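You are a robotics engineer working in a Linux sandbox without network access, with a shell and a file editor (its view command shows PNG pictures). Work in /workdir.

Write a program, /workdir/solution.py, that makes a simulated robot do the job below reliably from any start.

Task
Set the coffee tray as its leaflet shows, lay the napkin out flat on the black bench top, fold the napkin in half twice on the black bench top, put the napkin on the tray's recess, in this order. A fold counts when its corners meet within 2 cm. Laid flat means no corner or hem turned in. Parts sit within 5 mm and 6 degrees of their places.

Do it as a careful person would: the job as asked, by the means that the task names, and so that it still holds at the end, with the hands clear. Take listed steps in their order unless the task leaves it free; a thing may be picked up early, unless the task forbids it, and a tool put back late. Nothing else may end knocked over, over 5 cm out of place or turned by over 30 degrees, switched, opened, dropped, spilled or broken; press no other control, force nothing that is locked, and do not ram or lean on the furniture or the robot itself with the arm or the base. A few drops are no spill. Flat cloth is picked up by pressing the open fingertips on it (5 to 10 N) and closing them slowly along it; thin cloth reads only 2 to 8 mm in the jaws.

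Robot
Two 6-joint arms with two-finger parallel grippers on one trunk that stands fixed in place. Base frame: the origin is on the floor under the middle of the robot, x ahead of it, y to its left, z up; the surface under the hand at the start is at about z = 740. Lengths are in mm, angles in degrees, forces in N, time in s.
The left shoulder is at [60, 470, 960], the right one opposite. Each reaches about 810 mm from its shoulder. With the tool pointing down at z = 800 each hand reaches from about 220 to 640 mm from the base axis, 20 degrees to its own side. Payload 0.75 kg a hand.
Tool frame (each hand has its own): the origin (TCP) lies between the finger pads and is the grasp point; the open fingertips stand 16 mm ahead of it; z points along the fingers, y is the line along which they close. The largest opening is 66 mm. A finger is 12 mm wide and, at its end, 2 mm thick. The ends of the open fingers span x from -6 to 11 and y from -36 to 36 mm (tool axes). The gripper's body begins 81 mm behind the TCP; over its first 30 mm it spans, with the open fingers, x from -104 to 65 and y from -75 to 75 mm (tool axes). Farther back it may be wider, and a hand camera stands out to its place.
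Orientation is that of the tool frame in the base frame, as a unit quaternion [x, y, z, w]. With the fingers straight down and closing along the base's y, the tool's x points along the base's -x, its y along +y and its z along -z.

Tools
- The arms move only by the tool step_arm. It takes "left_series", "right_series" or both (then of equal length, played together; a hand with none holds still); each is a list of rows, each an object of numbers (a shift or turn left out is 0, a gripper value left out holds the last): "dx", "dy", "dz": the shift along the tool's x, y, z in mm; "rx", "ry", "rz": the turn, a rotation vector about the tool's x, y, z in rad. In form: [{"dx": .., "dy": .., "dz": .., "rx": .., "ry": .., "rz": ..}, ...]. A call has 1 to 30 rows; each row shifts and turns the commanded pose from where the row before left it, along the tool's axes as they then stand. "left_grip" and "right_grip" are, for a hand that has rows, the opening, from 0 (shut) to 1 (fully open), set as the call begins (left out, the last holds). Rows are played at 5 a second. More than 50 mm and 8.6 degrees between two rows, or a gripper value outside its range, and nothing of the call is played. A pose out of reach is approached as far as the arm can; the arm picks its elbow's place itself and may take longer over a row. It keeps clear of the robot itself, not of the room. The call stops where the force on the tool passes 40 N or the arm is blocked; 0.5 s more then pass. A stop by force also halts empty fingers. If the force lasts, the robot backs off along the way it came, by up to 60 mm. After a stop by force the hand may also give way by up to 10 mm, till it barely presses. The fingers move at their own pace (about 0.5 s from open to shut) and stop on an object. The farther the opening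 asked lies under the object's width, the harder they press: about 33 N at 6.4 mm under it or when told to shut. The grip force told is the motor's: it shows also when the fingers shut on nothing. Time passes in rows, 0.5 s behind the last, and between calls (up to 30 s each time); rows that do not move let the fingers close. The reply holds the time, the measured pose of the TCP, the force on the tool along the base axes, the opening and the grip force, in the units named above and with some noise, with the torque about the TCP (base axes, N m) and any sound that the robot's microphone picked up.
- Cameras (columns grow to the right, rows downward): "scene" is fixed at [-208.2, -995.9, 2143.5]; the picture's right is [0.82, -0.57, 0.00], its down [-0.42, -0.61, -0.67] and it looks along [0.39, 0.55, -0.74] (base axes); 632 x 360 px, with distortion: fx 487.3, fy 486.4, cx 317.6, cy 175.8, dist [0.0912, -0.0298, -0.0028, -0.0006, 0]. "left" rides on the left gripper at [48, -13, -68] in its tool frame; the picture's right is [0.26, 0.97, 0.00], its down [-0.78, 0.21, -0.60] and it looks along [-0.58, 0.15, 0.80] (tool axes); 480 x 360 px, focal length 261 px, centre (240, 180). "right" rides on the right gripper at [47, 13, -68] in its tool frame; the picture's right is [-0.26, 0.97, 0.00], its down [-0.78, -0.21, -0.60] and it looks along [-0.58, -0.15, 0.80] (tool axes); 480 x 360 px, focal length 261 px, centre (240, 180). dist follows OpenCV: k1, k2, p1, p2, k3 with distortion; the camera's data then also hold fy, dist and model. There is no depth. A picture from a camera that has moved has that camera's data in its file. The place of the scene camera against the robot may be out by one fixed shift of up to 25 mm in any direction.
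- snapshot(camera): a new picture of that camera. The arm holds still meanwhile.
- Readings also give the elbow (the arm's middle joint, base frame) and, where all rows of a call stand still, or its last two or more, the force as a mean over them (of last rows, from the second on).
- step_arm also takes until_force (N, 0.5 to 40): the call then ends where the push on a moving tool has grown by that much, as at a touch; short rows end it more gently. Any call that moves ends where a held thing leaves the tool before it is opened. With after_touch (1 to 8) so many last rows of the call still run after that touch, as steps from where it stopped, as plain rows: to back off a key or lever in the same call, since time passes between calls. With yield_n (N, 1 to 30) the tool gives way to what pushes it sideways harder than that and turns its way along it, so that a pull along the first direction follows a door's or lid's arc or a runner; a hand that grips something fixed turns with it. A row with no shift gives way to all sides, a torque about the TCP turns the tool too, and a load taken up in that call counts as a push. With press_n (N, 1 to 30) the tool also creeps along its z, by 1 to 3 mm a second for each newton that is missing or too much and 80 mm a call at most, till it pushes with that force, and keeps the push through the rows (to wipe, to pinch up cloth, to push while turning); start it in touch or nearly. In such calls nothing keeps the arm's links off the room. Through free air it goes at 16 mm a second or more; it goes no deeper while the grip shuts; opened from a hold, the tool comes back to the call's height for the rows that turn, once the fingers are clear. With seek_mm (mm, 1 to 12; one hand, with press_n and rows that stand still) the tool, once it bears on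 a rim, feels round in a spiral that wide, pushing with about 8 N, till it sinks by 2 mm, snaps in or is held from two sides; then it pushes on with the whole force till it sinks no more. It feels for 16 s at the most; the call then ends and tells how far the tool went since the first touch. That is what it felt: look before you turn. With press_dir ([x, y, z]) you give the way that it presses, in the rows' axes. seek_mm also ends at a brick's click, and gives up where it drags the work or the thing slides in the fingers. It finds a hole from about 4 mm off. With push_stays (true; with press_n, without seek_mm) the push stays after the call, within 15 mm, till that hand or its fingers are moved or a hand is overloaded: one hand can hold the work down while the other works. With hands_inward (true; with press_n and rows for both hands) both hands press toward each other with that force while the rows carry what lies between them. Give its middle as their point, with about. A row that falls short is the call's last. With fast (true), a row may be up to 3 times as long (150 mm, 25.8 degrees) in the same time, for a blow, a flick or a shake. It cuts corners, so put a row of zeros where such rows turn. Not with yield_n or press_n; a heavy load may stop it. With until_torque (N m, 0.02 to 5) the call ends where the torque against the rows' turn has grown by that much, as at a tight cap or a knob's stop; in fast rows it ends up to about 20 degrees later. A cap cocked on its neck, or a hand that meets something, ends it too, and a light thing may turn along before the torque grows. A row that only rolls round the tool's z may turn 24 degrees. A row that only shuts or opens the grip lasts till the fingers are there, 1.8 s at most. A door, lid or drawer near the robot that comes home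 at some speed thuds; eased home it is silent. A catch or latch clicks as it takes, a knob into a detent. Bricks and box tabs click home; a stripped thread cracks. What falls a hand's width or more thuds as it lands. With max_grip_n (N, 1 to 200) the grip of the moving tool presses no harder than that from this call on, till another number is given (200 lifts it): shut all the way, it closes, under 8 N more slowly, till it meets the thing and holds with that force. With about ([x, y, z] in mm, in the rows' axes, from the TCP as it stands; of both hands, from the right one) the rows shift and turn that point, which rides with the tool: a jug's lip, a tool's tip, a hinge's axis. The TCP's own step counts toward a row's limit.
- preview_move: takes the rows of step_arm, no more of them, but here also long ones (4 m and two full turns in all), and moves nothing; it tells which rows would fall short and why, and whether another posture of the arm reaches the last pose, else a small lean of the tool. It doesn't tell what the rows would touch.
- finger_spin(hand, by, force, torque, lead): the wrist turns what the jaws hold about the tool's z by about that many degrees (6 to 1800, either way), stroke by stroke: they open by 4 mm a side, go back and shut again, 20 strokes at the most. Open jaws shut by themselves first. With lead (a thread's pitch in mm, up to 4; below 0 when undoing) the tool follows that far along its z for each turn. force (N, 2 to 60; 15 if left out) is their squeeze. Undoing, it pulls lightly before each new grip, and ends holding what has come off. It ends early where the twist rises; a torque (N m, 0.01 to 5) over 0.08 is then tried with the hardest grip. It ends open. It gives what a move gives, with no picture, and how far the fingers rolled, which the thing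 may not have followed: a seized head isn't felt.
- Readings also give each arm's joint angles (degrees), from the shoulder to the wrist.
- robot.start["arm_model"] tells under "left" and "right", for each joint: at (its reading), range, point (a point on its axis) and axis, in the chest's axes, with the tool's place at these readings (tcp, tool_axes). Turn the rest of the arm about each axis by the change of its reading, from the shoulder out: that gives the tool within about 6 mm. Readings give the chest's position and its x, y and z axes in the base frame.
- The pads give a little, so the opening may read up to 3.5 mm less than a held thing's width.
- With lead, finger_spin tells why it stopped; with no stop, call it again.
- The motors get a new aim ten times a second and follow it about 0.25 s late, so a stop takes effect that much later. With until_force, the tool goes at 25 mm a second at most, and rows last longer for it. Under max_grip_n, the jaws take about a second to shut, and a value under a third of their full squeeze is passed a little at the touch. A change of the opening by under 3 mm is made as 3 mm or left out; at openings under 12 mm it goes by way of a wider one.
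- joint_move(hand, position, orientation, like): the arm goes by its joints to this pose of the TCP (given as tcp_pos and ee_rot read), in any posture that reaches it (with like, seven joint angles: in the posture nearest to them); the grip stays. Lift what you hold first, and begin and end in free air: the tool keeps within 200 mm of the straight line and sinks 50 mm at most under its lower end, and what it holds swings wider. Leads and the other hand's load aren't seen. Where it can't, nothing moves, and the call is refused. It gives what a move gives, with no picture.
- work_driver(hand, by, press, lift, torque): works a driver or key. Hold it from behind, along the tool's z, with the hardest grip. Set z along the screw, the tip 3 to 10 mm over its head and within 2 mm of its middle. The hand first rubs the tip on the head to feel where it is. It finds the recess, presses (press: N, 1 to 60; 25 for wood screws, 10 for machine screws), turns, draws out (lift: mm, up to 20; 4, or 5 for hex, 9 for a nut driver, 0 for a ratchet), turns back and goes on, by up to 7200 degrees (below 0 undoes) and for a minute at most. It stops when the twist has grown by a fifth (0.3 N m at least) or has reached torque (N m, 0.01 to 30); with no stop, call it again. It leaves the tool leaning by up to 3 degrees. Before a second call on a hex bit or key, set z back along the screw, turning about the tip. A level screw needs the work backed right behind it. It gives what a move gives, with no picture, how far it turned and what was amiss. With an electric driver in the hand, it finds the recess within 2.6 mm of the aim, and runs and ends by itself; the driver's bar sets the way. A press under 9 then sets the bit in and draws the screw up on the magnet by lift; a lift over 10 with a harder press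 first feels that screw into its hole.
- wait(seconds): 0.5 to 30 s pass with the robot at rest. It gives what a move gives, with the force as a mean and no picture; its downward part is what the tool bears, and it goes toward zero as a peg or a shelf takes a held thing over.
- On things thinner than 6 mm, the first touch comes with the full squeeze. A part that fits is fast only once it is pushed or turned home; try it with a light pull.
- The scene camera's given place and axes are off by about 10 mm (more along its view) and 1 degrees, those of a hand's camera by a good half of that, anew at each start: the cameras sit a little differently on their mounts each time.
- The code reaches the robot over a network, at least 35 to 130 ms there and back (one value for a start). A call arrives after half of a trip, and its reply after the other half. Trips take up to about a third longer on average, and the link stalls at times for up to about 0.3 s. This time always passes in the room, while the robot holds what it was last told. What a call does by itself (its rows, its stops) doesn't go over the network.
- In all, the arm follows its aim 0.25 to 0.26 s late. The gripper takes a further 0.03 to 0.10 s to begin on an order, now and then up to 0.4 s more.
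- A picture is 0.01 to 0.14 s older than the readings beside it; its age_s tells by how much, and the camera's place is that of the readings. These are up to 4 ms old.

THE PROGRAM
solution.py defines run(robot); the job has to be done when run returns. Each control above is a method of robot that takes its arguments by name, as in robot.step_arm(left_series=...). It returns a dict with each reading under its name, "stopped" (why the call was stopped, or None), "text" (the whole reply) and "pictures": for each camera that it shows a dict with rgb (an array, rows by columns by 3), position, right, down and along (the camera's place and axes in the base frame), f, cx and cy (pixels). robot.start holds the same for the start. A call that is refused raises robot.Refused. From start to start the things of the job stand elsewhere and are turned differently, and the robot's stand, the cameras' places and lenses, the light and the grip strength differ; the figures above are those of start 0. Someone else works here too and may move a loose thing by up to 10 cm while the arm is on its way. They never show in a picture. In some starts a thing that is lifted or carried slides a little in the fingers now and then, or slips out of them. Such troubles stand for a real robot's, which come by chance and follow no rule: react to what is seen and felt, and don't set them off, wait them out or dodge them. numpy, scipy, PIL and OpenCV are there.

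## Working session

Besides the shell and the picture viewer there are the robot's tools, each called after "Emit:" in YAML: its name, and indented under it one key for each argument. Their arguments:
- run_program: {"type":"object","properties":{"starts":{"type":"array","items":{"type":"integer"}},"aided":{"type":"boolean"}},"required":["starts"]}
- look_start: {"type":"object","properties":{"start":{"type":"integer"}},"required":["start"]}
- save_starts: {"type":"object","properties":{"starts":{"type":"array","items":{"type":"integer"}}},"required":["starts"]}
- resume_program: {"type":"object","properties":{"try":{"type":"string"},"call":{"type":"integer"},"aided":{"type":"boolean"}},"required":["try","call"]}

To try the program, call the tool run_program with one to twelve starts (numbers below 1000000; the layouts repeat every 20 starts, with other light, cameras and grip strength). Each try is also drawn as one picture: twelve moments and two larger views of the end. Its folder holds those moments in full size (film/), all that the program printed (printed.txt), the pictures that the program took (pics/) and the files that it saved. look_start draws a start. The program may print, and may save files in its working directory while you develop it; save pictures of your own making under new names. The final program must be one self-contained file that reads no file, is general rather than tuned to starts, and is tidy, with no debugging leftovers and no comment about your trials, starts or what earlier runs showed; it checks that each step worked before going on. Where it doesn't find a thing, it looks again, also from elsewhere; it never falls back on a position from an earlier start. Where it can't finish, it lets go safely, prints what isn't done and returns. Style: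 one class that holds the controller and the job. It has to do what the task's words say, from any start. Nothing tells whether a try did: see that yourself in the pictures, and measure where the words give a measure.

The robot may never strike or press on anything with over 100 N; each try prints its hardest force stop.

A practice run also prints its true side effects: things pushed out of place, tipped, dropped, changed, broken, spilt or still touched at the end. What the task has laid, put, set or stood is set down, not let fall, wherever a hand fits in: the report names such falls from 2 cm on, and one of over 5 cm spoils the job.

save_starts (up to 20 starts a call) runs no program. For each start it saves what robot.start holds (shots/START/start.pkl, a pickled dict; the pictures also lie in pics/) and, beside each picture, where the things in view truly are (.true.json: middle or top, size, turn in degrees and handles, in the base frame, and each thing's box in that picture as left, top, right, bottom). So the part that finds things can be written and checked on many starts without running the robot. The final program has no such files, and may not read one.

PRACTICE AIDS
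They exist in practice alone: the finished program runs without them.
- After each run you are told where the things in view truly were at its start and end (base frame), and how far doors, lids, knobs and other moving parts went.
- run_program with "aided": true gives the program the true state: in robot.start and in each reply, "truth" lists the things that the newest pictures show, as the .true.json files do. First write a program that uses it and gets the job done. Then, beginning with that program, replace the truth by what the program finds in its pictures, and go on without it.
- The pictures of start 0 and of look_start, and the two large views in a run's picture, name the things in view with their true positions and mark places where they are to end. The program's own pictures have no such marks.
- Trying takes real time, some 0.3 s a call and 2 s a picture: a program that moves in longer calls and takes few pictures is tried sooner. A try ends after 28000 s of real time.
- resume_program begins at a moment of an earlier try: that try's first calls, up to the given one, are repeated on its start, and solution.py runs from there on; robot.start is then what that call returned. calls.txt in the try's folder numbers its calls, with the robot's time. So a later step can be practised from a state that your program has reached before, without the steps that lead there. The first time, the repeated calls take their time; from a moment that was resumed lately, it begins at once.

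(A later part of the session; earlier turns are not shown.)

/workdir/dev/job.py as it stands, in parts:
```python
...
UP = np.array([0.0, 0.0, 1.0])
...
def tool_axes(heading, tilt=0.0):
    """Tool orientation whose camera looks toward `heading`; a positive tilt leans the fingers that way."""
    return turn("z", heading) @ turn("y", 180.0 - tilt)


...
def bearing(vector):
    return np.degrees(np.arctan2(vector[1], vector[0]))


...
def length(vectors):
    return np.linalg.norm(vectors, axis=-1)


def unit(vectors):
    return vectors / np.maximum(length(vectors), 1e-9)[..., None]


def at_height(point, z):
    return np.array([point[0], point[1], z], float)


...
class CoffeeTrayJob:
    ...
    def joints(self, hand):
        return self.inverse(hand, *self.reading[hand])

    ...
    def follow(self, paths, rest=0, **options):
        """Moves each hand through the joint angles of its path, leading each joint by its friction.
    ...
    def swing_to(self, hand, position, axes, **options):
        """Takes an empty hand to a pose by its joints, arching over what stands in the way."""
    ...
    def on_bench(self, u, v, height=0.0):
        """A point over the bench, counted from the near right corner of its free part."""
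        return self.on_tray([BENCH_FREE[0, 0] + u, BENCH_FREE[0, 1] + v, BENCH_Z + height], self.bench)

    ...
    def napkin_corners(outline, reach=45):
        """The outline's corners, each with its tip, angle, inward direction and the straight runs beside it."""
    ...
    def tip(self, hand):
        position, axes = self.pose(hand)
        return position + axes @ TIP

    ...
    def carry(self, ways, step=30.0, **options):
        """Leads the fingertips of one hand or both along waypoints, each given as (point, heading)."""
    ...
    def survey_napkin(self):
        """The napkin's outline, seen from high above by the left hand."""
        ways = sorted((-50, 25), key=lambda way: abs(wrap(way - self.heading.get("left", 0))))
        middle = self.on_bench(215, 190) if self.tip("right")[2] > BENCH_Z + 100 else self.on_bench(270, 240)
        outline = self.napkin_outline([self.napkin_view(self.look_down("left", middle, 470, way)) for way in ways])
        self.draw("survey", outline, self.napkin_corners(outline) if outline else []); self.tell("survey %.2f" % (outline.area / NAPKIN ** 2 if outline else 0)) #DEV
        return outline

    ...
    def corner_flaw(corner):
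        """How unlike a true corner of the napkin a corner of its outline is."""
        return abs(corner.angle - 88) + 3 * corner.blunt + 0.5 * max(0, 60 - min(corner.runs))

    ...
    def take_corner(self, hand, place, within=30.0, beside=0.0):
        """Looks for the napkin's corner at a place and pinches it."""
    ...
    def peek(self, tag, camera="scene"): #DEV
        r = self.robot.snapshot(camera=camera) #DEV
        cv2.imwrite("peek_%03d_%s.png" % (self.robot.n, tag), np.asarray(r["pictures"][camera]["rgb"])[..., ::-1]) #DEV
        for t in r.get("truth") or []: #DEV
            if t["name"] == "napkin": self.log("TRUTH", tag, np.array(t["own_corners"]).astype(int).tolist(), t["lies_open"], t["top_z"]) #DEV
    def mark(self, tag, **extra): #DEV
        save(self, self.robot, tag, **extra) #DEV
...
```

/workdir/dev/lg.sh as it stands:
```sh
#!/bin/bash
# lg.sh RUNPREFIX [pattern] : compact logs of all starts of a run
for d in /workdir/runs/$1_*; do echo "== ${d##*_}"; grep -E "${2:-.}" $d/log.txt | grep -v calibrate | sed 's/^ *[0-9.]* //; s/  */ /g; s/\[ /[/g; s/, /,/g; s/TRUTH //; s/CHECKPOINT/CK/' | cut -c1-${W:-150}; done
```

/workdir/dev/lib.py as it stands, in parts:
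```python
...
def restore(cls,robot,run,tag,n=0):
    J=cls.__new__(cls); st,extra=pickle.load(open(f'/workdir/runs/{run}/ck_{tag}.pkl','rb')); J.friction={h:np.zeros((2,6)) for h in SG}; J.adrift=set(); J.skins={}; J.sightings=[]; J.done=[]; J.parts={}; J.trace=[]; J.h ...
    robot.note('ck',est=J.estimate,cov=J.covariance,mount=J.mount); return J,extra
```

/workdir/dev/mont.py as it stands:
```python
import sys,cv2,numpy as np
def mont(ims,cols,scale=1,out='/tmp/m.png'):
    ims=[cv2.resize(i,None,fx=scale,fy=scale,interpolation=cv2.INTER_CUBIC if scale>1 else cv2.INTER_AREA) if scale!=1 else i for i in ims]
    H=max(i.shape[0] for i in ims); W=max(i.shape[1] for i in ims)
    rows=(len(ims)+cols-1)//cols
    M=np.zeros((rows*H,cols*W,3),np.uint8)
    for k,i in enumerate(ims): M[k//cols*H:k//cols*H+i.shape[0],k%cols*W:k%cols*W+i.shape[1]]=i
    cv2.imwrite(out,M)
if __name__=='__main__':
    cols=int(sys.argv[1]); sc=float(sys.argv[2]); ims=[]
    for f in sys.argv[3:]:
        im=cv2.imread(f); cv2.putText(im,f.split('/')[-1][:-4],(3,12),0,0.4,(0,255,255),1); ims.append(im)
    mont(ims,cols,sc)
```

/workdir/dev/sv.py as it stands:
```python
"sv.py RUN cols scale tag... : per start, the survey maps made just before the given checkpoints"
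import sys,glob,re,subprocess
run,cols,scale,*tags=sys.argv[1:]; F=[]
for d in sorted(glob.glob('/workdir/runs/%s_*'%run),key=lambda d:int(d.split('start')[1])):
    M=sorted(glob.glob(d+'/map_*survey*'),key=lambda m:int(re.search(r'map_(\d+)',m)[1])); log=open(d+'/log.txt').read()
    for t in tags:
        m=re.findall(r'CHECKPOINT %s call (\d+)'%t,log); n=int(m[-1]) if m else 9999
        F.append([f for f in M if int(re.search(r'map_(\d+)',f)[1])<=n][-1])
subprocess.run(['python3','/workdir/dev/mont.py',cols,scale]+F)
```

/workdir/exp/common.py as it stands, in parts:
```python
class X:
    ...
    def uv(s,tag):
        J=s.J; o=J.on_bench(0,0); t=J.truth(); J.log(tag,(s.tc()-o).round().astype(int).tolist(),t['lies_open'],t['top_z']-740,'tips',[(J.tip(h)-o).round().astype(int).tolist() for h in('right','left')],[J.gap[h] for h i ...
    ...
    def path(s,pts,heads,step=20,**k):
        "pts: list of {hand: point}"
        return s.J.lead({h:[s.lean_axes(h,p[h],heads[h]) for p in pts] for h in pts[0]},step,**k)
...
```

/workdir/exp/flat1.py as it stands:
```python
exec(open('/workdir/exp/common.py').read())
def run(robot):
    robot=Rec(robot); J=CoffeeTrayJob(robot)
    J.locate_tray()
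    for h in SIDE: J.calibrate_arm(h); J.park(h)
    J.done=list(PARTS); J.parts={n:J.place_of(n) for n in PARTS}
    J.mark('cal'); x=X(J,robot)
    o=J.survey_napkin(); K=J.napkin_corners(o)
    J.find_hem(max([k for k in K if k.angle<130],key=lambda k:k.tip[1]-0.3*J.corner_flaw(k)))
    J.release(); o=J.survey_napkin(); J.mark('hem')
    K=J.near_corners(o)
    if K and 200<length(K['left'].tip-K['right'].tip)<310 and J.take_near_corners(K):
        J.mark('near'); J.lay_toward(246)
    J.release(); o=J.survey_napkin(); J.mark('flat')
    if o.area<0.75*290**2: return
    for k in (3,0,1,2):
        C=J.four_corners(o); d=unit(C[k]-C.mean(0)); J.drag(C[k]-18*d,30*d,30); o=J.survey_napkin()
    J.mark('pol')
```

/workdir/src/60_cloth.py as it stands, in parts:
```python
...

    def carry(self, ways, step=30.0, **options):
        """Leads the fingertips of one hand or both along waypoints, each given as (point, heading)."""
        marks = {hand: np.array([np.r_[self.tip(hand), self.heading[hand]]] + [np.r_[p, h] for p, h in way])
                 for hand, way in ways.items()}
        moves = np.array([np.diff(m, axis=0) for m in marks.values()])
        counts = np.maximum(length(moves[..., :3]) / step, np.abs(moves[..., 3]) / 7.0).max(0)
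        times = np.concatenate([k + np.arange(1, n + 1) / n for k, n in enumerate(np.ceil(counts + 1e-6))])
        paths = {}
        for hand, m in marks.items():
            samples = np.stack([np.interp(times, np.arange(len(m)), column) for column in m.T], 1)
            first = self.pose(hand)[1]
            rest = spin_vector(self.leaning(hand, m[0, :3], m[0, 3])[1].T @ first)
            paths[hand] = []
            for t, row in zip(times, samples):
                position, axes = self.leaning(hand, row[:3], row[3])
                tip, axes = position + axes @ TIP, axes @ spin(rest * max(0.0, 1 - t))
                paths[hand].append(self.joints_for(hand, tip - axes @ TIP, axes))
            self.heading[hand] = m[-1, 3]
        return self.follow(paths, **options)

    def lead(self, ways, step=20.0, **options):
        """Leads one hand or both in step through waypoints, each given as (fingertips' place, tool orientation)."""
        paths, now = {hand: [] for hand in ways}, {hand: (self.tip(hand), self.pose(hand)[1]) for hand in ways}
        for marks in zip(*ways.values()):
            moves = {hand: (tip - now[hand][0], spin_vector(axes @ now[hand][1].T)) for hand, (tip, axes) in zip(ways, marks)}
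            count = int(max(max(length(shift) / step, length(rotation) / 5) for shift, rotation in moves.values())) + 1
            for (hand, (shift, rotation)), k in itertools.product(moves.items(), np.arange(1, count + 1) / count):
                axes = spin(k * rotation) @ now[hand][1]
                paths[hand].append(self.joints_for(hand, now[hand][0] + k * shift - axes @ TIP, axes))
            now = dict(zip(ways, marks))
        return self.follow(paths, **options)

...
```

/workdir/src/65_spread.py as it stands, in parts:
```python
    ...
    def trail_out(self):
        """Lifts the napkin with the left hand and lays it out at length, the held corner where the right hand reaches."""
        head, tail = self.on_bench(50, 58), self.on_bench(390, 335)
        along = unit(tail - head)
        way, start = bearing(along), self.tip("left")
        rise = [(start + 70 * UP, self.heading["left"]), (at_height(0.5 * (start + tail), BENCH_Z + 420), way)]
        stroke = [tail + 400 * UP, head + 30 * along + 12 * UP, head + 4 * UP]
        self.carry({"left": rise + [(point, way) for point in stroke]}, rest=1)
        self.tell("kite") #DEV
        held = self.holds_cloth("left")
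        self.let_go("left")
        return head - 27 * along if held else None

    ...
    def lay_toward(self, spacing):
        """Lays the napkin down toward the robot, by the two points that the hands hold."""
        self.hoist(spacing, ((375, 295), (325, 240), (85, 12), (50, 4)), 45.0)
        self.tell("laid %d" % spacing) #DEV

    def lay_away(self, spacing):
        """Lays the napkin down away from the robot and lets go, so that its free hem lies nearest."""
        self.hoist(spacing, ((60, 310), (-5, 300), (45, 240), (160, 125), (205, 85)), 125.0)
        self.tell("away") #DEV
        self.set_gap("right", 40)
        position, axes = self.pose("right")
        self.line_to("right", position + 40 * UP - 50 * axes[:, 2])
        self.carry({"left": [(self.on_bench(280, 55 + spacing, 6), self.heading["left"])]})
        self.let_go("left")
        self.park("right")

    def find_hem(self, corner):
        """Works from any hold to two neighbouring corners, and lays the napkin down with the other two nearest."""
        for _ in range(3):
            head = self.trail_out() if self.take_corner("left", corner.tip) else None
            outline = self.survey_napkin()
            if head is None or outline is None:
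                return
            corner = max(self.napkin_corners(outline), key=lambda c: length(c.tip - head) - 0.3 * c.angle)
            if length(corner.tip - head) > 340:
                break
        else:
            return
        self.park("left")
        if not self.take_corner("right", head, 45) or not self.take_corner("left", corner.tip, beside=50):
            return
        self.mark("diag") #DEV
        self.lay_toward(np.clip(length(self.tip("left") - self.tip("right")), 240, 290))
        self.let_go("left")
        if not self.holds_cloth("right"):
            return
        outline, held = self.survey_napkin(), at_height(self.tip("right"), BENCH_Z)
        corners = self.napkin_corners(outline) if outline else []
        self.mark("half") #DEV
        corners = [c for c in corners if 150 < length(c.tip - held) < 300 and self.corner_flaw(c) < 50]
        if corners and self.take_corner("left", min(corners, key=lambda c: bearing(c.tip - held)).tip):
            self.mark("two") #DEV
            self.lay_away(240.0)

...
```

Emit:
run_program:
  starts: [2,4,7,13]
  aided: true

```text
start 2: the program ran to its end; ended at 220 s after 104 calls; force stops 0; side effects: none; picture: runs/048_start2/film.png
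truly, at the start (base frame, mm): small water glass middle [723.0, -265.0, 776.0], turned 140.0 degrees; brass candle dish middle [681.0, -425.0, 746.0], turned 75.0 degrees; mini pumpkin middle [696.0, -350.0, 763.0], turned 99.0 degrees; red sugar pot middle [354.0, -461.0, 759.0], turned -77.0 degrees; little cream jug middle [536.0, -343.0, 766.0], turned 96.0 degrees; little saucer middle [430.0, -359.0, 748.0], turned 71.0 degrees; green coffee cup middle [300.0, -361.0, 765.0], turned -79.0 degrees; wooden sugar lid middle [494.0, -455.0, 753.0], turned -147.0 degrees; night light candle middle [602.0, -407.0, 751.0], turned 108.0 degrees; napkin middle [416.0, 140.0, 760.0], its own corners [[466.0, 237.0, 741.0], [413.0, 145.0, 741.0], [336.0, 71.0, 741.0], [308.0, 143.0, 741.0]], 22% lying open; black bench top top [545.0, -67.0, 740.0], turned 90.0 degrees; tray's recess top [391.0, -172.0, 748.0], turned -90.0 degrees; oak coffee tray middle [460.0, -172.0, 749.0], turned -90.0 degrees; pin frog middle [315.0, -535.0, 750.0], turned -90.0 degrees; raffia spool middle [395.0, -535.0, 754.0], turned -90.0 degrees; stem tape middle [475.0, -535.0, 749.0], turned -90.0 degrees
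truly, at the end (base frame, mm): small water glass middle [723.0, -265.0, 776.0], turned 140.0 degrees; brass candle dish middle [681.0, -425.0, 746.0], turned 75.0 degrees; mini pumpkin middle [696.0, -350.0, 763.0], turned 99.0 degrees; red sugar pot middle [354.0, -461.0, 759.0], turned -77.0 degrees; little cream jug middle [536.0, -343.0, 766.0], turned 96.0 degrees; little saucer middle [430.0, -359.0, 748.0], turned 71.0 degrees; green coffee cup middle [300.0, -361.0, 765.0], turned -79.0 degrees; wooden sugar lid middle [494.0, -455.0, 753.0], turned -147.0 degrees; night light candle middle [602.0, -407.0, 751.0], turned 108.0 degrees; napkin middle [415.0, 74.0, 749.0], its own corners [[337.0, -31.0, 741.0], [331.0, 110.0, 751.0], [528.0, 158.0, 747.0], [476.0, 183.0, 744.0]], 36% lying open; black bench top top [545.0, -67.0, 740.0], turned 90.0 degrees; tray's recess top [391.0, -172.0, 748.0], turned -90.0 degrees; pin frog middle [315.0, -535.0, 750.0], turned -90.0 degrees; raffia spool middle [395.0, -535.0, 754.0], turned -90.0 degrees; stem tape middle [475.0, -535.0, 749.0], turned -90.0 degrees; brown box inner wall middle [430.0, -632.0, 741.0], turned to -0.0 degrees (shut 90.0, open 0.0)
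truly, parts that move: brown box inner wall turns from 90 (shut) to 0 (open) degrees: -0 at the start, -0 to -0 on the way, -0 at the end

start 4: the program ran to its end; ended at 328 s after 167 calls; force stops 0; side effects: none; picture: runs/048_start4/film.png
truly, at the start (base frame, mm): small water glass middle [683.0, -231.0, 776.0], turned 0.0 degrees; brass candle dish middle [420.0, -241.0, 746.0], turned -72.0 degrees; mini pumpkin middle [682.0, -311.0, 763.0], turned -70.0 degrees; red sugar pot middle [596.0, -243.0, 759.0], turned 176.0 degrees; little cream jug middle [295.0, -237.0, 766.0], turned -77.0 degrees; little saucer middle [389.0, -357.0, 748.0], turned -179.0 degrees; green coffee cup middle [300.0, -314.0, 765.0], turned -94.0 degrees; wooden sugar lid middle [507.0, -251.0, 753.0], turned -83.0 degrees; night light candle middle [527.0, -328.0, 751.0], turned -95.0 degrees; napkin middle [486.0, 178.0, 761.0], its own corners [[517.0, 292.0, 745.0], [486.0, 199.0, 741.0], [412.0, 49.0, 741.0], [525.0, 215.0, 771.0]], 26% lying open; black bench top top [545.0, 33.0, 740.0], turned 90.0 degrees; tray's recess top [391.0, -72.0, 748.0], turned -90.0 degrees; oak coffee tray middle [460.0, -72.0, 749.0], turned -90.0 degrees; raffia spool middle [395.0, -435.0, 754.0], turned -90.0 degrees; pin frog middle [315.0, -435.0, 750.0], turned -90.0 degrees; stem tape middle [475.0, -435.0, 749.0], turned -90.0 degrees
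truly, at the end (base frame, mm): small water glass middle [683.0, -231.0, 776.0], turned 0.0 degrees; brass candle dish middle [420.0, -241.0, 746.0], turned -72.0 degrees; mini pumpkin middle [682.0, -311.0, 763.0], turned -70.0 degrees; red sugar pot middle [596.0, -243.0, 759.0], turned 176.0 degrees; little cream jug middle [295.0, -237.0, 766.0], turned -77.0 degrees; little saucer middle [389.0, -357.0, 748.0], turned -179.0 degrees; green coffee cup middle [300.0, -314.0, 765.0], turned -94.0 degrees; wooden sugar lid middle [507.0, -251.0, 753.0], turned -83.0 degrees; night light candle middle [527.0, -328.0, 751.0], turned -95.0 degrees; napkin middle [373.0, 244.0, 745.0], its own corners [[293.0, 66.0, 766.0], [305.0, 317.0, 740.0], [454.0, 324.0, 741.0], [272.0, 316.0, 741.0]], 44% lying open; black bench top top [545.0, 33.0, 740.0], turned 90.0 degrees; tray's recess top [391.0, -72.0, 748.0], turned -90.0 degrees; pin frog middle [315.0, -435.0, 750.0], turned -90.0 degrees; raffia spool middle [395.0, -435.0, 754.0], turned -90.0 degrees; brown box right front ear middle [317.0, -592.0, 741.0], turned to -0.0 degrees (shut 90.0, open 0.0); brown box inner wall middle [430.0, -532.0, 741.0], turned to -0.0 degrees (shut 90.0, open 0.0)
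truly, parts that move: brown box right front ear turns from 90 (shut) to 0 (open) degrees: -0 at the start, -0 to -0 on the way, -0 at the end; brown box inner wall turns from 90 (shut) to 0 (open) degrees: -0 at the start, -0 to -0 on the way, -0 at the end

start 7: the program ran to its end; ended at 398 s after 203 calls; force stops 0; side effects: none; picture: runs/048_start7/film.png
truly, at the start (base frame, mm): small water glass middle [581.0, -346.0, 776.0], turned -99.0 degrees; brass candle dish middle [508.0, -340.0, 746.0], turned -91.0 degrees; mini pumpkin middle [552.0, -435.0, 763.0], turned -37.0 degrees; red sugar pot middle [428.0, -341.0, 759.0], turned -105.0 degrees; little cream jug middle [346.0, -338.0, 766.0], turned 2.0 degrees; little saucer middle [395.0, -426.0, 748.0], turned -90.0 degrees; green coffee cup middle [302.0, -416.0, 765.0], turned -82.0 degrees; wooden sugar lid middle [465.0, -420.0, 753.0], turned -90.0 degrees; night light candle middle [730.0, -271.0, 751.0], turned -150.0 degrees; napkin middle [502.0, 84.0, 755.0], its own corners [[531.0, 180.0, 741.0], [486.0, 103.0, 740.0], [418.0, 3.0, 741.0], [510.0, 64.0, 776.0]], 23% lying open; black bench top top [545.0, -67.0, 740.0], turned 90.0 degrees; tray's recess top [391.0, -172.0, 748.0], turned -90.0 degrees; stem tape middle [475.0, -535.0, 749.0], turned -90.0 degrees; raffia spool middle [395.0, -535.0, 754.0], turned -90.0 degrees; votive middle [555.0, -530.0, 753.0], turned -90.0 degrees; oak coffee tray middle [460.0, -172.0, 749.0], turned -90.0 degrees
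truly, at the end (base frame, mm): small water glass middle [581.0, -346.0, 776.0], turned -99.0 degrees; brass candle dish middle [508.0, -340.0, 746.0], turned -91.0 degrees; mini pumpkin middle [552.0, -435.0, 763.0], turned -37.0 degrees; red sugar pot middle [428.0, -341.0, 759.0], turned -105.0 degrees; little cream jug middle [346.0, -338.0, 766.0], turned 2.0 degrees; little saucer middle [395.0, -426.0, 748.0], turned -90.0 degrees; green coffee cup middle [302.0, -416.0, 765.0], turned -82.0 degrees; wooden sugar lid middle [465.0, -420.0, 753.0], turned -90.0 degrees; night light candle middle [730.0, -271.0, 751.0], turned -150.0 degrees; napkin middle [408.0, 126.0, 741.0], its own corners [[547.0, -28.0, 747.0], [563.0, 266.0, 741.0], [267.0, 280.0, 744.0], [251.0, -12.0, 743.0]], 98% lying open; black bench top top [545.0, -67.0, 740.0], turned 90.0 degrees; tray's recess top [391.0, -172.0, 748.0], turned -90.0 degrees; pin frog middle [315.0, -535.0, 750.0], turned -90.0 degrees; raffia spool middle [395.0, -535.0, 754.0], turned -90.0 degrees; stem tape middle [475.0, -535.0, 749.0], turned -90.0 degrees; brown box inner wall middle [430.0, -632.0, 741.0], turned to -0.0 degrees (shut 90.0, open 0.0)
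truly, parts that move: brown box inner wall turns from 90 (shut) to 0 (open) degrees: -0 at the start, -0 to -0 on the way, -0 at the end

start 13: the program ran to its end; ended at 227 s after 104 calls; force stops 0; side effects: none; picture: runs/048_start13/film.png
truly, at the start (base frame, mm): small water glass middle [597.0, -153.0, 776.0], turned -92.0 degrees; brass candle dish middle [509.0, -164.0, 746.0], turned -83.0 degrees; mini pumpkin middle [604.0, -225.0, 763.0], turned -86.0 degrees; red sugar pot middle [414.0, -143.0, 759.0], turned -74.0 degrees; little cream jug middle [334.0, -129.0, 766.0], turned 69.0 degrees; little saucer middle [387.0, -220.0, 748.0], turned -90.0 degrees; green coffee cup middle [300.0, -226.0, 765.0], turned 106.0 degrees; wooden sugar lid middle [471.0, -234.0, 753.0], turned 0.0 degrees; night light candle middle [682.0, -209.0, 751.0], turned 21.0 degrees; napkin middle [478.0, 300.0, 755.0], its own corners [[500.0, 413.0, 741.0], [460.0, 335.0, 741.0], [339.0, 251.0, 741.0], [481.0, 225.0, 745.0]], 26% lying open; black bench top top [545.0, 133.0, 740.0], turned 90.0 degrees; tray's recess top [391.0, 28.0, 748.0], turned -90.0 degrees; oak coffee tray middle [460.0, 28.0, 749.0], turned -90.0 degrees; pin frog middle [315.0, -335.0, 750.0], turned -90.0 degrees; raffia spool middle [395.0, -335.0, 754.0], turned -90.0 degrees; stem tape middle [475.0, -335.0, 749.0], turned -90.0 degrees
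truly, at the end (base frame, mm): small water glass middle [597.0, -153.0, 776.0], turned -92.0 degrees; brass candle dish middle [509.0, -164.0, 746.0], turned -83.0 degrees; mini pumpkin middle [604.0, -225.0, 763.0], turned -86.0 degrees; red sugar pot middle [414.0, -143.0, 759.0], turned -74.0 degrees; little cream jug middle [334.0, -129.0, 766.0], turned 69.0 degrees; little saucer middle [387.0, -220.0, 748.0], turned -90.0 degrees; green coffee cup middle [300.0, -226.0, 765.0], turned 106.0 degrees; wooden sugar lid middle [471.0, -234.0, 753.0], turned 0.0 degrees; night light candle middle [682.0, -209.0, 751.0], turned 21.0 degrees; napkin middle [433.0, 298.0, 749.0], its own corners [[555.0, 394.0, 776.0], [476.0, 379.0, 744.0], [254.0, 224.0, 741.0], [396.0, 306.0, 741.0]], 37% lying open; black bench top top [545.0, 133.0, 740.0], turned 90.0 degrees; brown box right front ear middle [317.0, -492.0, 741.0], turned to -0.0 degrees (shut 90.0, open 0.0); pin frog middle [315.0, -335.0, 750.0], turned -90.0 degrees; raffia spool middle [395.0, -335.0, 754.0], turned -90.0 degrees; brown box inner wall middle [430.0, -432.0, 741.0], turned to -0.0 degrees (shut 90.0, open 0.0); brown box wall top middle [430.0, -461.0, 741.0], turned to -0.0 degrees (shut 90.0, open 0.0)
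truly, parts that move: brown box right front ear turns from 90 (shut) to 0 (open) degrees: -0 at the start, -0 to -0 on the way, -0 at the end; brown box inner wall turns from 90 (shut) to 0 (open) degrees: -0 at the start, -0 to -0 on the way, -0 at the end; brown box wall top turns from 90 (shut) to 0 (open) degrees: -0 at the start, -0 to -0 on the way, -0 at the end
```

```bash
cd /workdir; dev/lg.sh 048 "TRUTH|STOP"; python3 dev/sv.py 048 5 0.5 diag half hem flat pol
```

```text
== start13
#46 survey 0.27 [[500,413,741],[460,335,741],[339,251,741],[481,225,745]] 0.26 793.0
#59 kite [[296,179,761],[429,273,741],[527,373,741],[418,316,741]] 0.28 780.0
#65 survey 0.30 [[292,170,753],[429,273,741],[527,373,741],[418,316,741]] 0.3 785.0
#76 kite [[553,394,776],[477,379,745],[259,206,741],[396,306,741]] 0.37 776.0
#82 survey 0.39 [[555,394,776],[476,379,744],[254,224,741],[396,306,741]] 0.37 776.0
#100 survey 0.39 [[555,394,776],[476,379,744],[254,224,741],[396,306,741]] 0.37 776.0
#104 survey 0.39 [[555,394,776],[476,379,744],[254,224,741],[396,306,741]] 0.37 776.0
== start2
#45 survey 0.24 [[466,237,741],[413,145,741],[336,71,741],[308,143,741]] 0.22 808.0
#56 kite [[288,-19,749],[413,78,741],[518,225,741],[478,58,741]] 0.39 776.0
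#62 survey 0.41 [[293,-29,744],[413,78,741],[518,225,741],[478,58,741]] 0.41 776.0
#73 kite [[447,144,741],[509,125,744],[288,-2,752],[422,77,740]] 0.31 779.0
#79 survey 0.32 [[447,144,741],[509,125,744],[287,-3,743],[423,77,741]] 0.31 778.0
#90 kite [[341,-35,741],[329,102,755],[528,158,746],[475,183,744]] 0.36 769.0
#96 survey 0.37 [[337,-31,741],[331,110,751],[528,158,747],[476,183,744]] 0.36 769.0
#100 survey 0.37 [[337,-31,741],[331,110,751],[528,158,747],[476,183,744]] 0.36 769.0
#104 survey 0.37 [[337,-31,741],[331,110,751],[528,158,747],[476,183,744]] 0.36 769.0
== start4
#46 survey 0.26 [[517,292,745],[486,199,741],[412,49,741],[525,215,771]] 0.26 796.0
#57 kite [[294,94,743],[492,308,746],[522,320,741],[486,303,747]] 0.28 785.0
#63 survey 0.29 [[291,104,747],[492,308,746],[522,320,741],[486,303,747]] 0.29 784.0
#97 laid 240 [[280,90,766],[316,331,744],[461,325,741],[314,332,743]] 0.39 768.0
#103 survey 0.36 [[280,90,766],[304,323,740],[460,321,741],[294,327,742]] 0.43 767.0
#116 survey 0.45 [[282,74,761],[304,323,740],[460,320,741],[294,327,742]] 0.44 767.0
#167 survey 0.46 [[293,66,766],[305,317,740],[454,324,741],[272,316,741]] 0.44 766.0
== start7
#45 survey 0.24 [[531,180,741],[486,103,740],[418,3,741],[510,64,776]] 0.23 789.0
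#56 kite [[290,-10,742],[542,125,741],[587,241,741],[505,110,769]] 0.46 770.0
#62 survey 0.49 [[299,-20,746],[542,125,741],[587,241,741],[504,110,769]] 0.48 770.0
#83 laid 290 [[282,-14,762],[512,135,741],[308,333,774],[407,183,742]] 0.45 779.0
#89 survey 0.37 [[282,-12,764],[512,135,741],[325,357,737],[405,183,741]] 0.5 773.0
#114 away [[464,-20,842],[464,251,845],[246,282,741],[231,-11,735]] 0.74 845.0
#124 survey 0.90 [[541,20,745],[567,255,744],[291,313,741],[250,21,741]] 0.85 774.0
#149 laid 246 [[558,-48,747],[577,245,741],[285,258,755],[282,-14,759]] 0.9 759.0
#158 survey 1.02 [[558,-46,752],[577,245,741],[282,259,744],[272,-27,746]] 0.96 753.0
#172 survey 1.03 [[547,-28,750],[559,262,741],[265,279,744],[255,-13,745]] 0.98 752.0
#184 survey 1.04 [[530,-43,747],[547,250,741],[252,268,744],[234,-25,739]] 0.98 750.0
#188 survey 1.04 [[530,-43,747],[547,250,741],[252,268,744],[234,-25,739]] 0.98 750.0
#203 survey 1.05 [[547,-28,747],[563,266,741],[267,280,744],[251,-12,743]] 0.98 750.0
```

View /tmp/m.png

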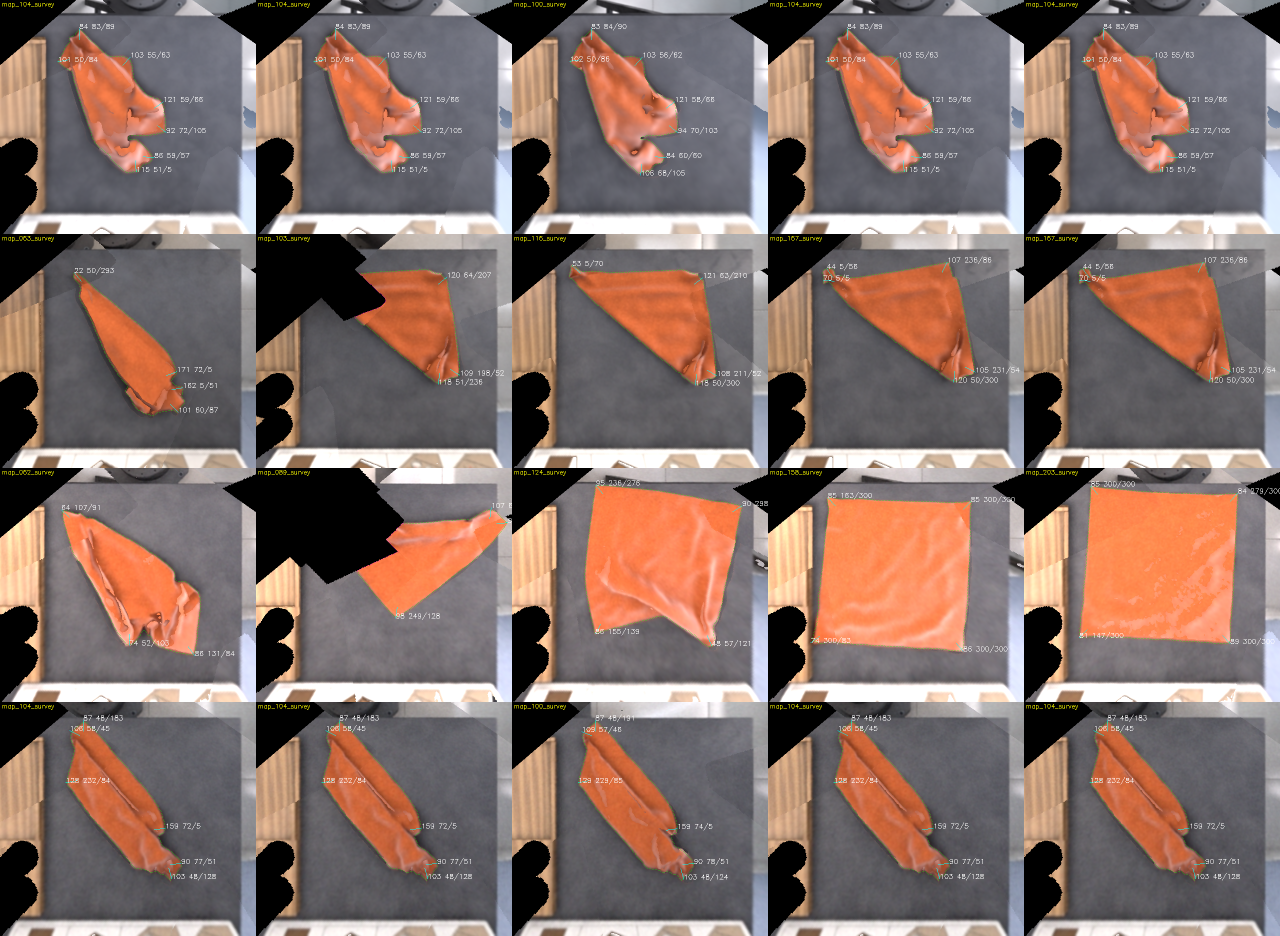

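```bash
cd /workdir; grep CHECK runs/048_start4/log.txt runs/048_start2/log.txt | cut -c1-90; grep -n "def restore" -A14 dev/*.py | head -40; cat > exp/k1.py <<'E'
exec(open('/workdir/exp/common.py').read())
def run(robot):
    robot,J=restore(CoffeeTrayJob,robot,'048_start4','cal',42); x=X(J,robot)
    o=J.survey_napkin(); K=J.napkin_corners(o)
    J.take_corner('left',max([k for k in K if k.angle<130],key=lambda k:k.tip[1]-0.3*J.corner_flaw(k)).tip); J.mark('held')
    A=tool_axes(68,52); J.swing_to('right',np.array([330,-260,960.]),A)
    head, tail = J.on_bench(50, 58), J.on_bench(390, 335); along=unit(tail-head); way=bearing(along); st=J.tip('left')
    def go(p,w,tag):
        J.carry({'left':[(p,w)]},rest=1); x.uv(tag); J.peek(tag,'right')
    J.carry({'left':[(st+70*UP,J.heading['left'])]})
    go(at_height(0.5*(st+tail),740+420),way,'up'); go(tail+400*UP,way,'tail')
    a,b=tail+400*UP,head+30*along+12*UP
    for t in (.15,.3,.5,1): go(a+t*(b-a),way,'t%.2f'%t)
E
head -4 exp/r8.py
```

```text
runs/048_start4/log.txt: 103.5 #42 CHECKPOINT cal call 42
runs/048_start4/log.txt: 204.1 #95 CHECKPOINT diag call 95
runs/048_start4/log.txt: 223.6 #103 CHECKPOINT half call 103
runs/048_start4/log.txt: 242.3 #116 CHECKPOINT hem call 116
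runs/048_start4/log.txt: 327.5 #167 CHECKPOINT flat call 167
runs/048_start2/log.txt:  98.0 #41 CHECKPOINT cal call 41
runs/048_start2/log.txt: 215.0 #100 CHECKPOINT hem call 100
runs/048_start2/log.txt: 220.1 #104 CHECKPOINT flat call 104
dev/lib.py:101:def restore(cls,robot,run,tag,n=0):
dev/lib.py-102-    J=cls.__new__(cls); st,extra=pickle.load(open(f'/workdir/runs/{run}/ck_{tag}.pkl','rb')); J.friction={h:np.zeros((2,6)) for h in SG}; J.adrift=set(); J.skins={}; J.sightings=[]; J.done=[]; J.parts={}; J.trace=[]; J.heading={}; J.__dict__.update(st); J.robot=robot; J.reply=robot.start; robot.n=n
dev/lib.py-103-    robot.note('ck',est=J.estimate,cov=J.covariance,mount=J.mount); return J,extra
exec(open('/workdir/exp/common.py').read())
def run(robot):
    robot=Rec(robot); J,e=restore(CoffeeTrayJob,robot,'042_start0','a',240); x=X(J,robot)
    J.park('left'); sp=x.mid_grab(); J.mark('held')
```

```bash
cd /workdir; sed -i "s/robot,J=restore(CoffeeTrayJob,robot,/robot=Rec(robot); J,e=restore(CoffeeTrayJob,robot,/" exp/k1.py; python3 dev/build.py exp/k1.py
```

```text
(no output)
```

Emit:
resume_program:
  try: "048_start4"
  call: 42
  aided: true

```text
start 4: the program ran to its end; ended at 145 s after 27 calls; force stops 0; side effects: ct napkin is still touched; picture: runs/049_start4/film.png
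truly, at the start (base frame, mm): small water glass middle [683.0, -231.0, 776.0], turned 0.0 degrees; brass candle dish middle [420.0, -241.0, 746.0], turned -72.0 degrees; mini pumpkin middle [682.0, -311.0, 763.0], turned -70.0 degrees; red sugar pot middle [596.0, -243.0, 759.0], turned 176.0 degrees; little cream jug middle [295.0, -237.0, 766.0], turned -77.0 degrees; little saucer middle [389.0, -357.0, 748.0], turned -179.0 degrees; green coffee cup middle [300.0, -314.0, 765.0], turned -94.0 degrees; wooden sugar lid middle [507.0, -251.0, 753.0], turned -83.0 degrees; night light candle middle [527.0, -328.0, 751.0], turned -95.0 degrees; napkin middle [486.0, 178.0, 761.0], its own corners [[517.0, 292.0, 745.0], [486.0, 199.0, 741.0], [412.0, 49.0, 741.0], [525.0, 215.0, 771.0]], 26% lying open; black bench top top [545.0, 33.0, 740.0], turned 90.0 degrees; tray's recess top [391.0, -72.0, 748.0], turned -90.0 degrees; oak coffee tray middle [460.0, -72.0, 749.0], turned -90.0 degrees; raffia spool middle [395.0, -435.0, 754.0], turned -90.0 degrees; pin frog middle [315.0, -435.0, 750.0], turned -90.0 degrees; stem tape middle [475.0, -435.0, 749.0], turned -90.0 degrees
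truly, at the end (base frame, mm): small water glass middle [683.0, -231.0, 776.0], turned 0.0 degrees; brass candle dish middle [420.0, -241.0, 746.0], turned -72.0 degrees; mini pumpkin middle [682.0, -311.0, 763.0], turned -70.0 degrees; red sugar pot middle [596.0, -243.0, 759.0], turned 176.0 degrees; little cream jug middle [295.0, -237.0, 766.0], turned -77.0 degrees; little saucer middle [389.0, -357.0, 748.0], turned -179.0 degrees; green coffee cup middle [300.0, -314.0, 765.0], turned -94.0 degrees; wooden sugar lid middle [507.0, -251.0, 753.0], turned -83.0 degrees; night light candle middle [527.0, -328.0, 751.0], turned -95.0 degrees; napkin middle [475.0, 250.0, 747.0], its own corners [[317.0, 114.0, 764.0], [512.0, 218.0, 740.0], [622.0, 315.0, 764.0], [489.0, 241.0, 741.0]], 35% lying open; black bench top top [545.0, 33.0, 740.0], turned 90.0 degrees; oak coffee tray middle [460.0, -72.0, 749.0], turned -90.0 degrees; pin frog middle [315.0, -435.0, 750.0], turned -90.0 degrees; raffia spool middle [395.0, -435.0, 754.0], turned -90.0 degrees; stem tape middle [475.0, -435.0, 749.0], turned -90.0 degrees; votive middle [555.0, -430.0, 753.0], turned -90.0 degrees
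truly, parts that move: brown box right front ear turns from 90 (shut) to 0 (open) degrees: -0 at the start, -0 to -0 on the way, -0 at the end; brown box inner wall turns from 90 (shut) to 0 (open) degrees: -0 at the start, -0 to -0 on the way, -0 at the end
```

```bash
cd /workdir; dev/lg.sh 049 "tips|STOP|firm|CHECK"; python3 dev/mont.py 3 0.8 runs/049_start4/peek*
```

```text
== start4
#55 firm left 4.5 [-0.23 0.15 1.98] [-0.8,0.0,12.0] -120 -120 0
#55 CK held call 55
#58 up [[304,276,426],[363,253,170],[392,273,55],[296,274,175]] 0.11 434.0 tips [[80,-298,204],[318,282,420]] [66.1,1.8]
#60 tail [[373,332,401],[382,324,149],[389,295,31],[362,380,151]] 0.09 410.0 tips [[80,-298,204],[389,338,398]] [66.1,1.8]
#62 t0.15 [[326,293,352],[359,281,92],[381,290,2],[312,302,99]] 0.08 360.0 tips [[80,-298,204],[341,298,345]] [66.1,1.8]
#64 t0.30 [[285,252,294],[288,218,31],[378,284,1],[284,238,34]] 0.1 299.0 tips [[80,-298,203],[296,258,283]] [66.1,1.8]
#66 t0.50 [[220,198,215],[297,212,1],[373,287,1],[275,234,1]] 0.19 221.0 tips [[80,-298,203],[231,206,204]] [66.1,1.8]
#68 t1.00 [[62,70,24],[256,175,0],[366,272,24],[233,197,1]] 0.35 47.0 tips [[79,-298,203],[73,77,13]] [66.1,1.8]
```

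View /tmp/m.png

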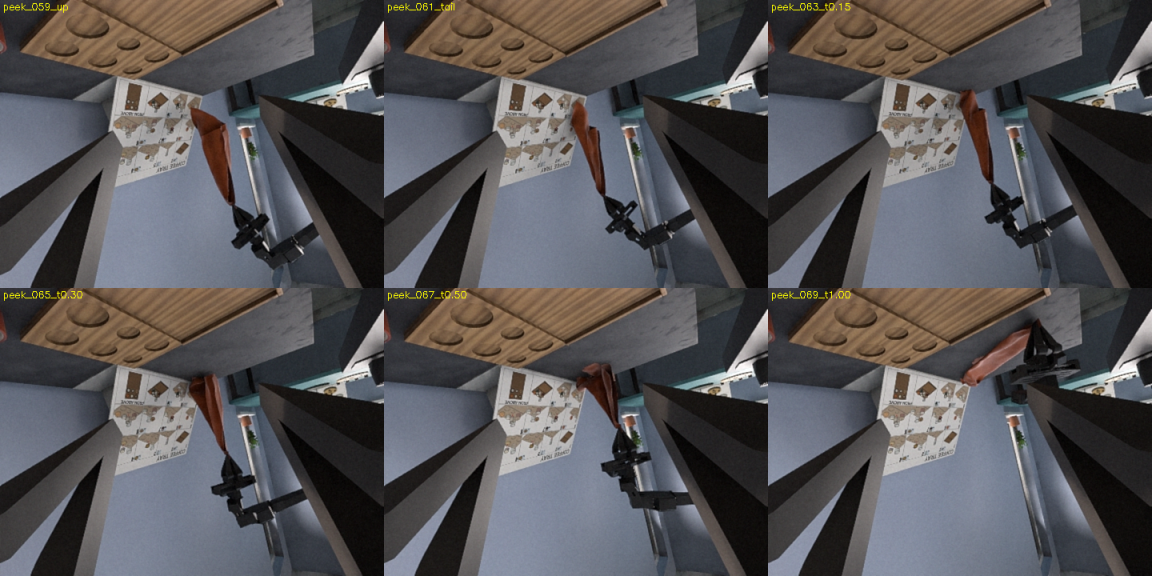

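```bash
cd /workdir
python3 - <<'E'
p='src/60_cloth.py'; s=open(p).read()
s=s.replace('''    def carry(self, ways, step=30.0, **options):''','''    def steady(self, paths):
        """Smooths joint paths over a hanging cloth's period, so that they do not set it swinging."""
        weights = np.convolve(np.full(5, 0.2), np.full(4, 0.25))
        padded = {hand: np.array([self.joints(hand)] * 7 + path + path[-1:] * 7) for hand, path in paths.items()}
        return {hand: list(np.stack([np.convolve(q, weights, "valid") for q in path.T], 1)) for hand, path in padded.items()}

    def carry(self, ways, step=26.0, **options):''')
s=s.replace('''            self.heading[hand] = m[-1, 3]
        return self.follow(paths, **options)''','''            self.heading[hand] = m[-1, 3]
        return self.follow(self.steady(paths), **options)''')
s=s.replace('''            now = dict(zip(ways, marks))
        return self.follow(paths, **options)''','''            now = dict(zip(ways, marks))
        return self.follow(self.steady(paths), **options)''')
open(p,'w').write(s)
p='src/65_spread.py'; s=open(p).read()
s=s.replace("stroke = [tail + 400 * UP, head","stroke = [tail + 400 * UP, tail + 395 * UP, tail + 390 * UP, head")
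s=s.replace("((375, 295), (325, 240), (85, 12), (50, 4))","((375, 300), (375, 295), (375, 290), (325, 240), (85, 12), (50, 4))")
s=s.replace("((60, 310), (-5, 300), (45, 240), (160, 125), (205, 85))","((60, 310), (0, 305), (0, 300), (0, 295), (50, 240), (165, 125), (210, 85))")
s=s.replace('''            if length(corner.tip - head) > 340:
                break
        else:
            return
''','''            if length(corner.tip - head) > 345:
                break
''')
open(p,'w').write(s)
E
python3 dev/build.py exp/flat1.py
```

```text
(no output)
```

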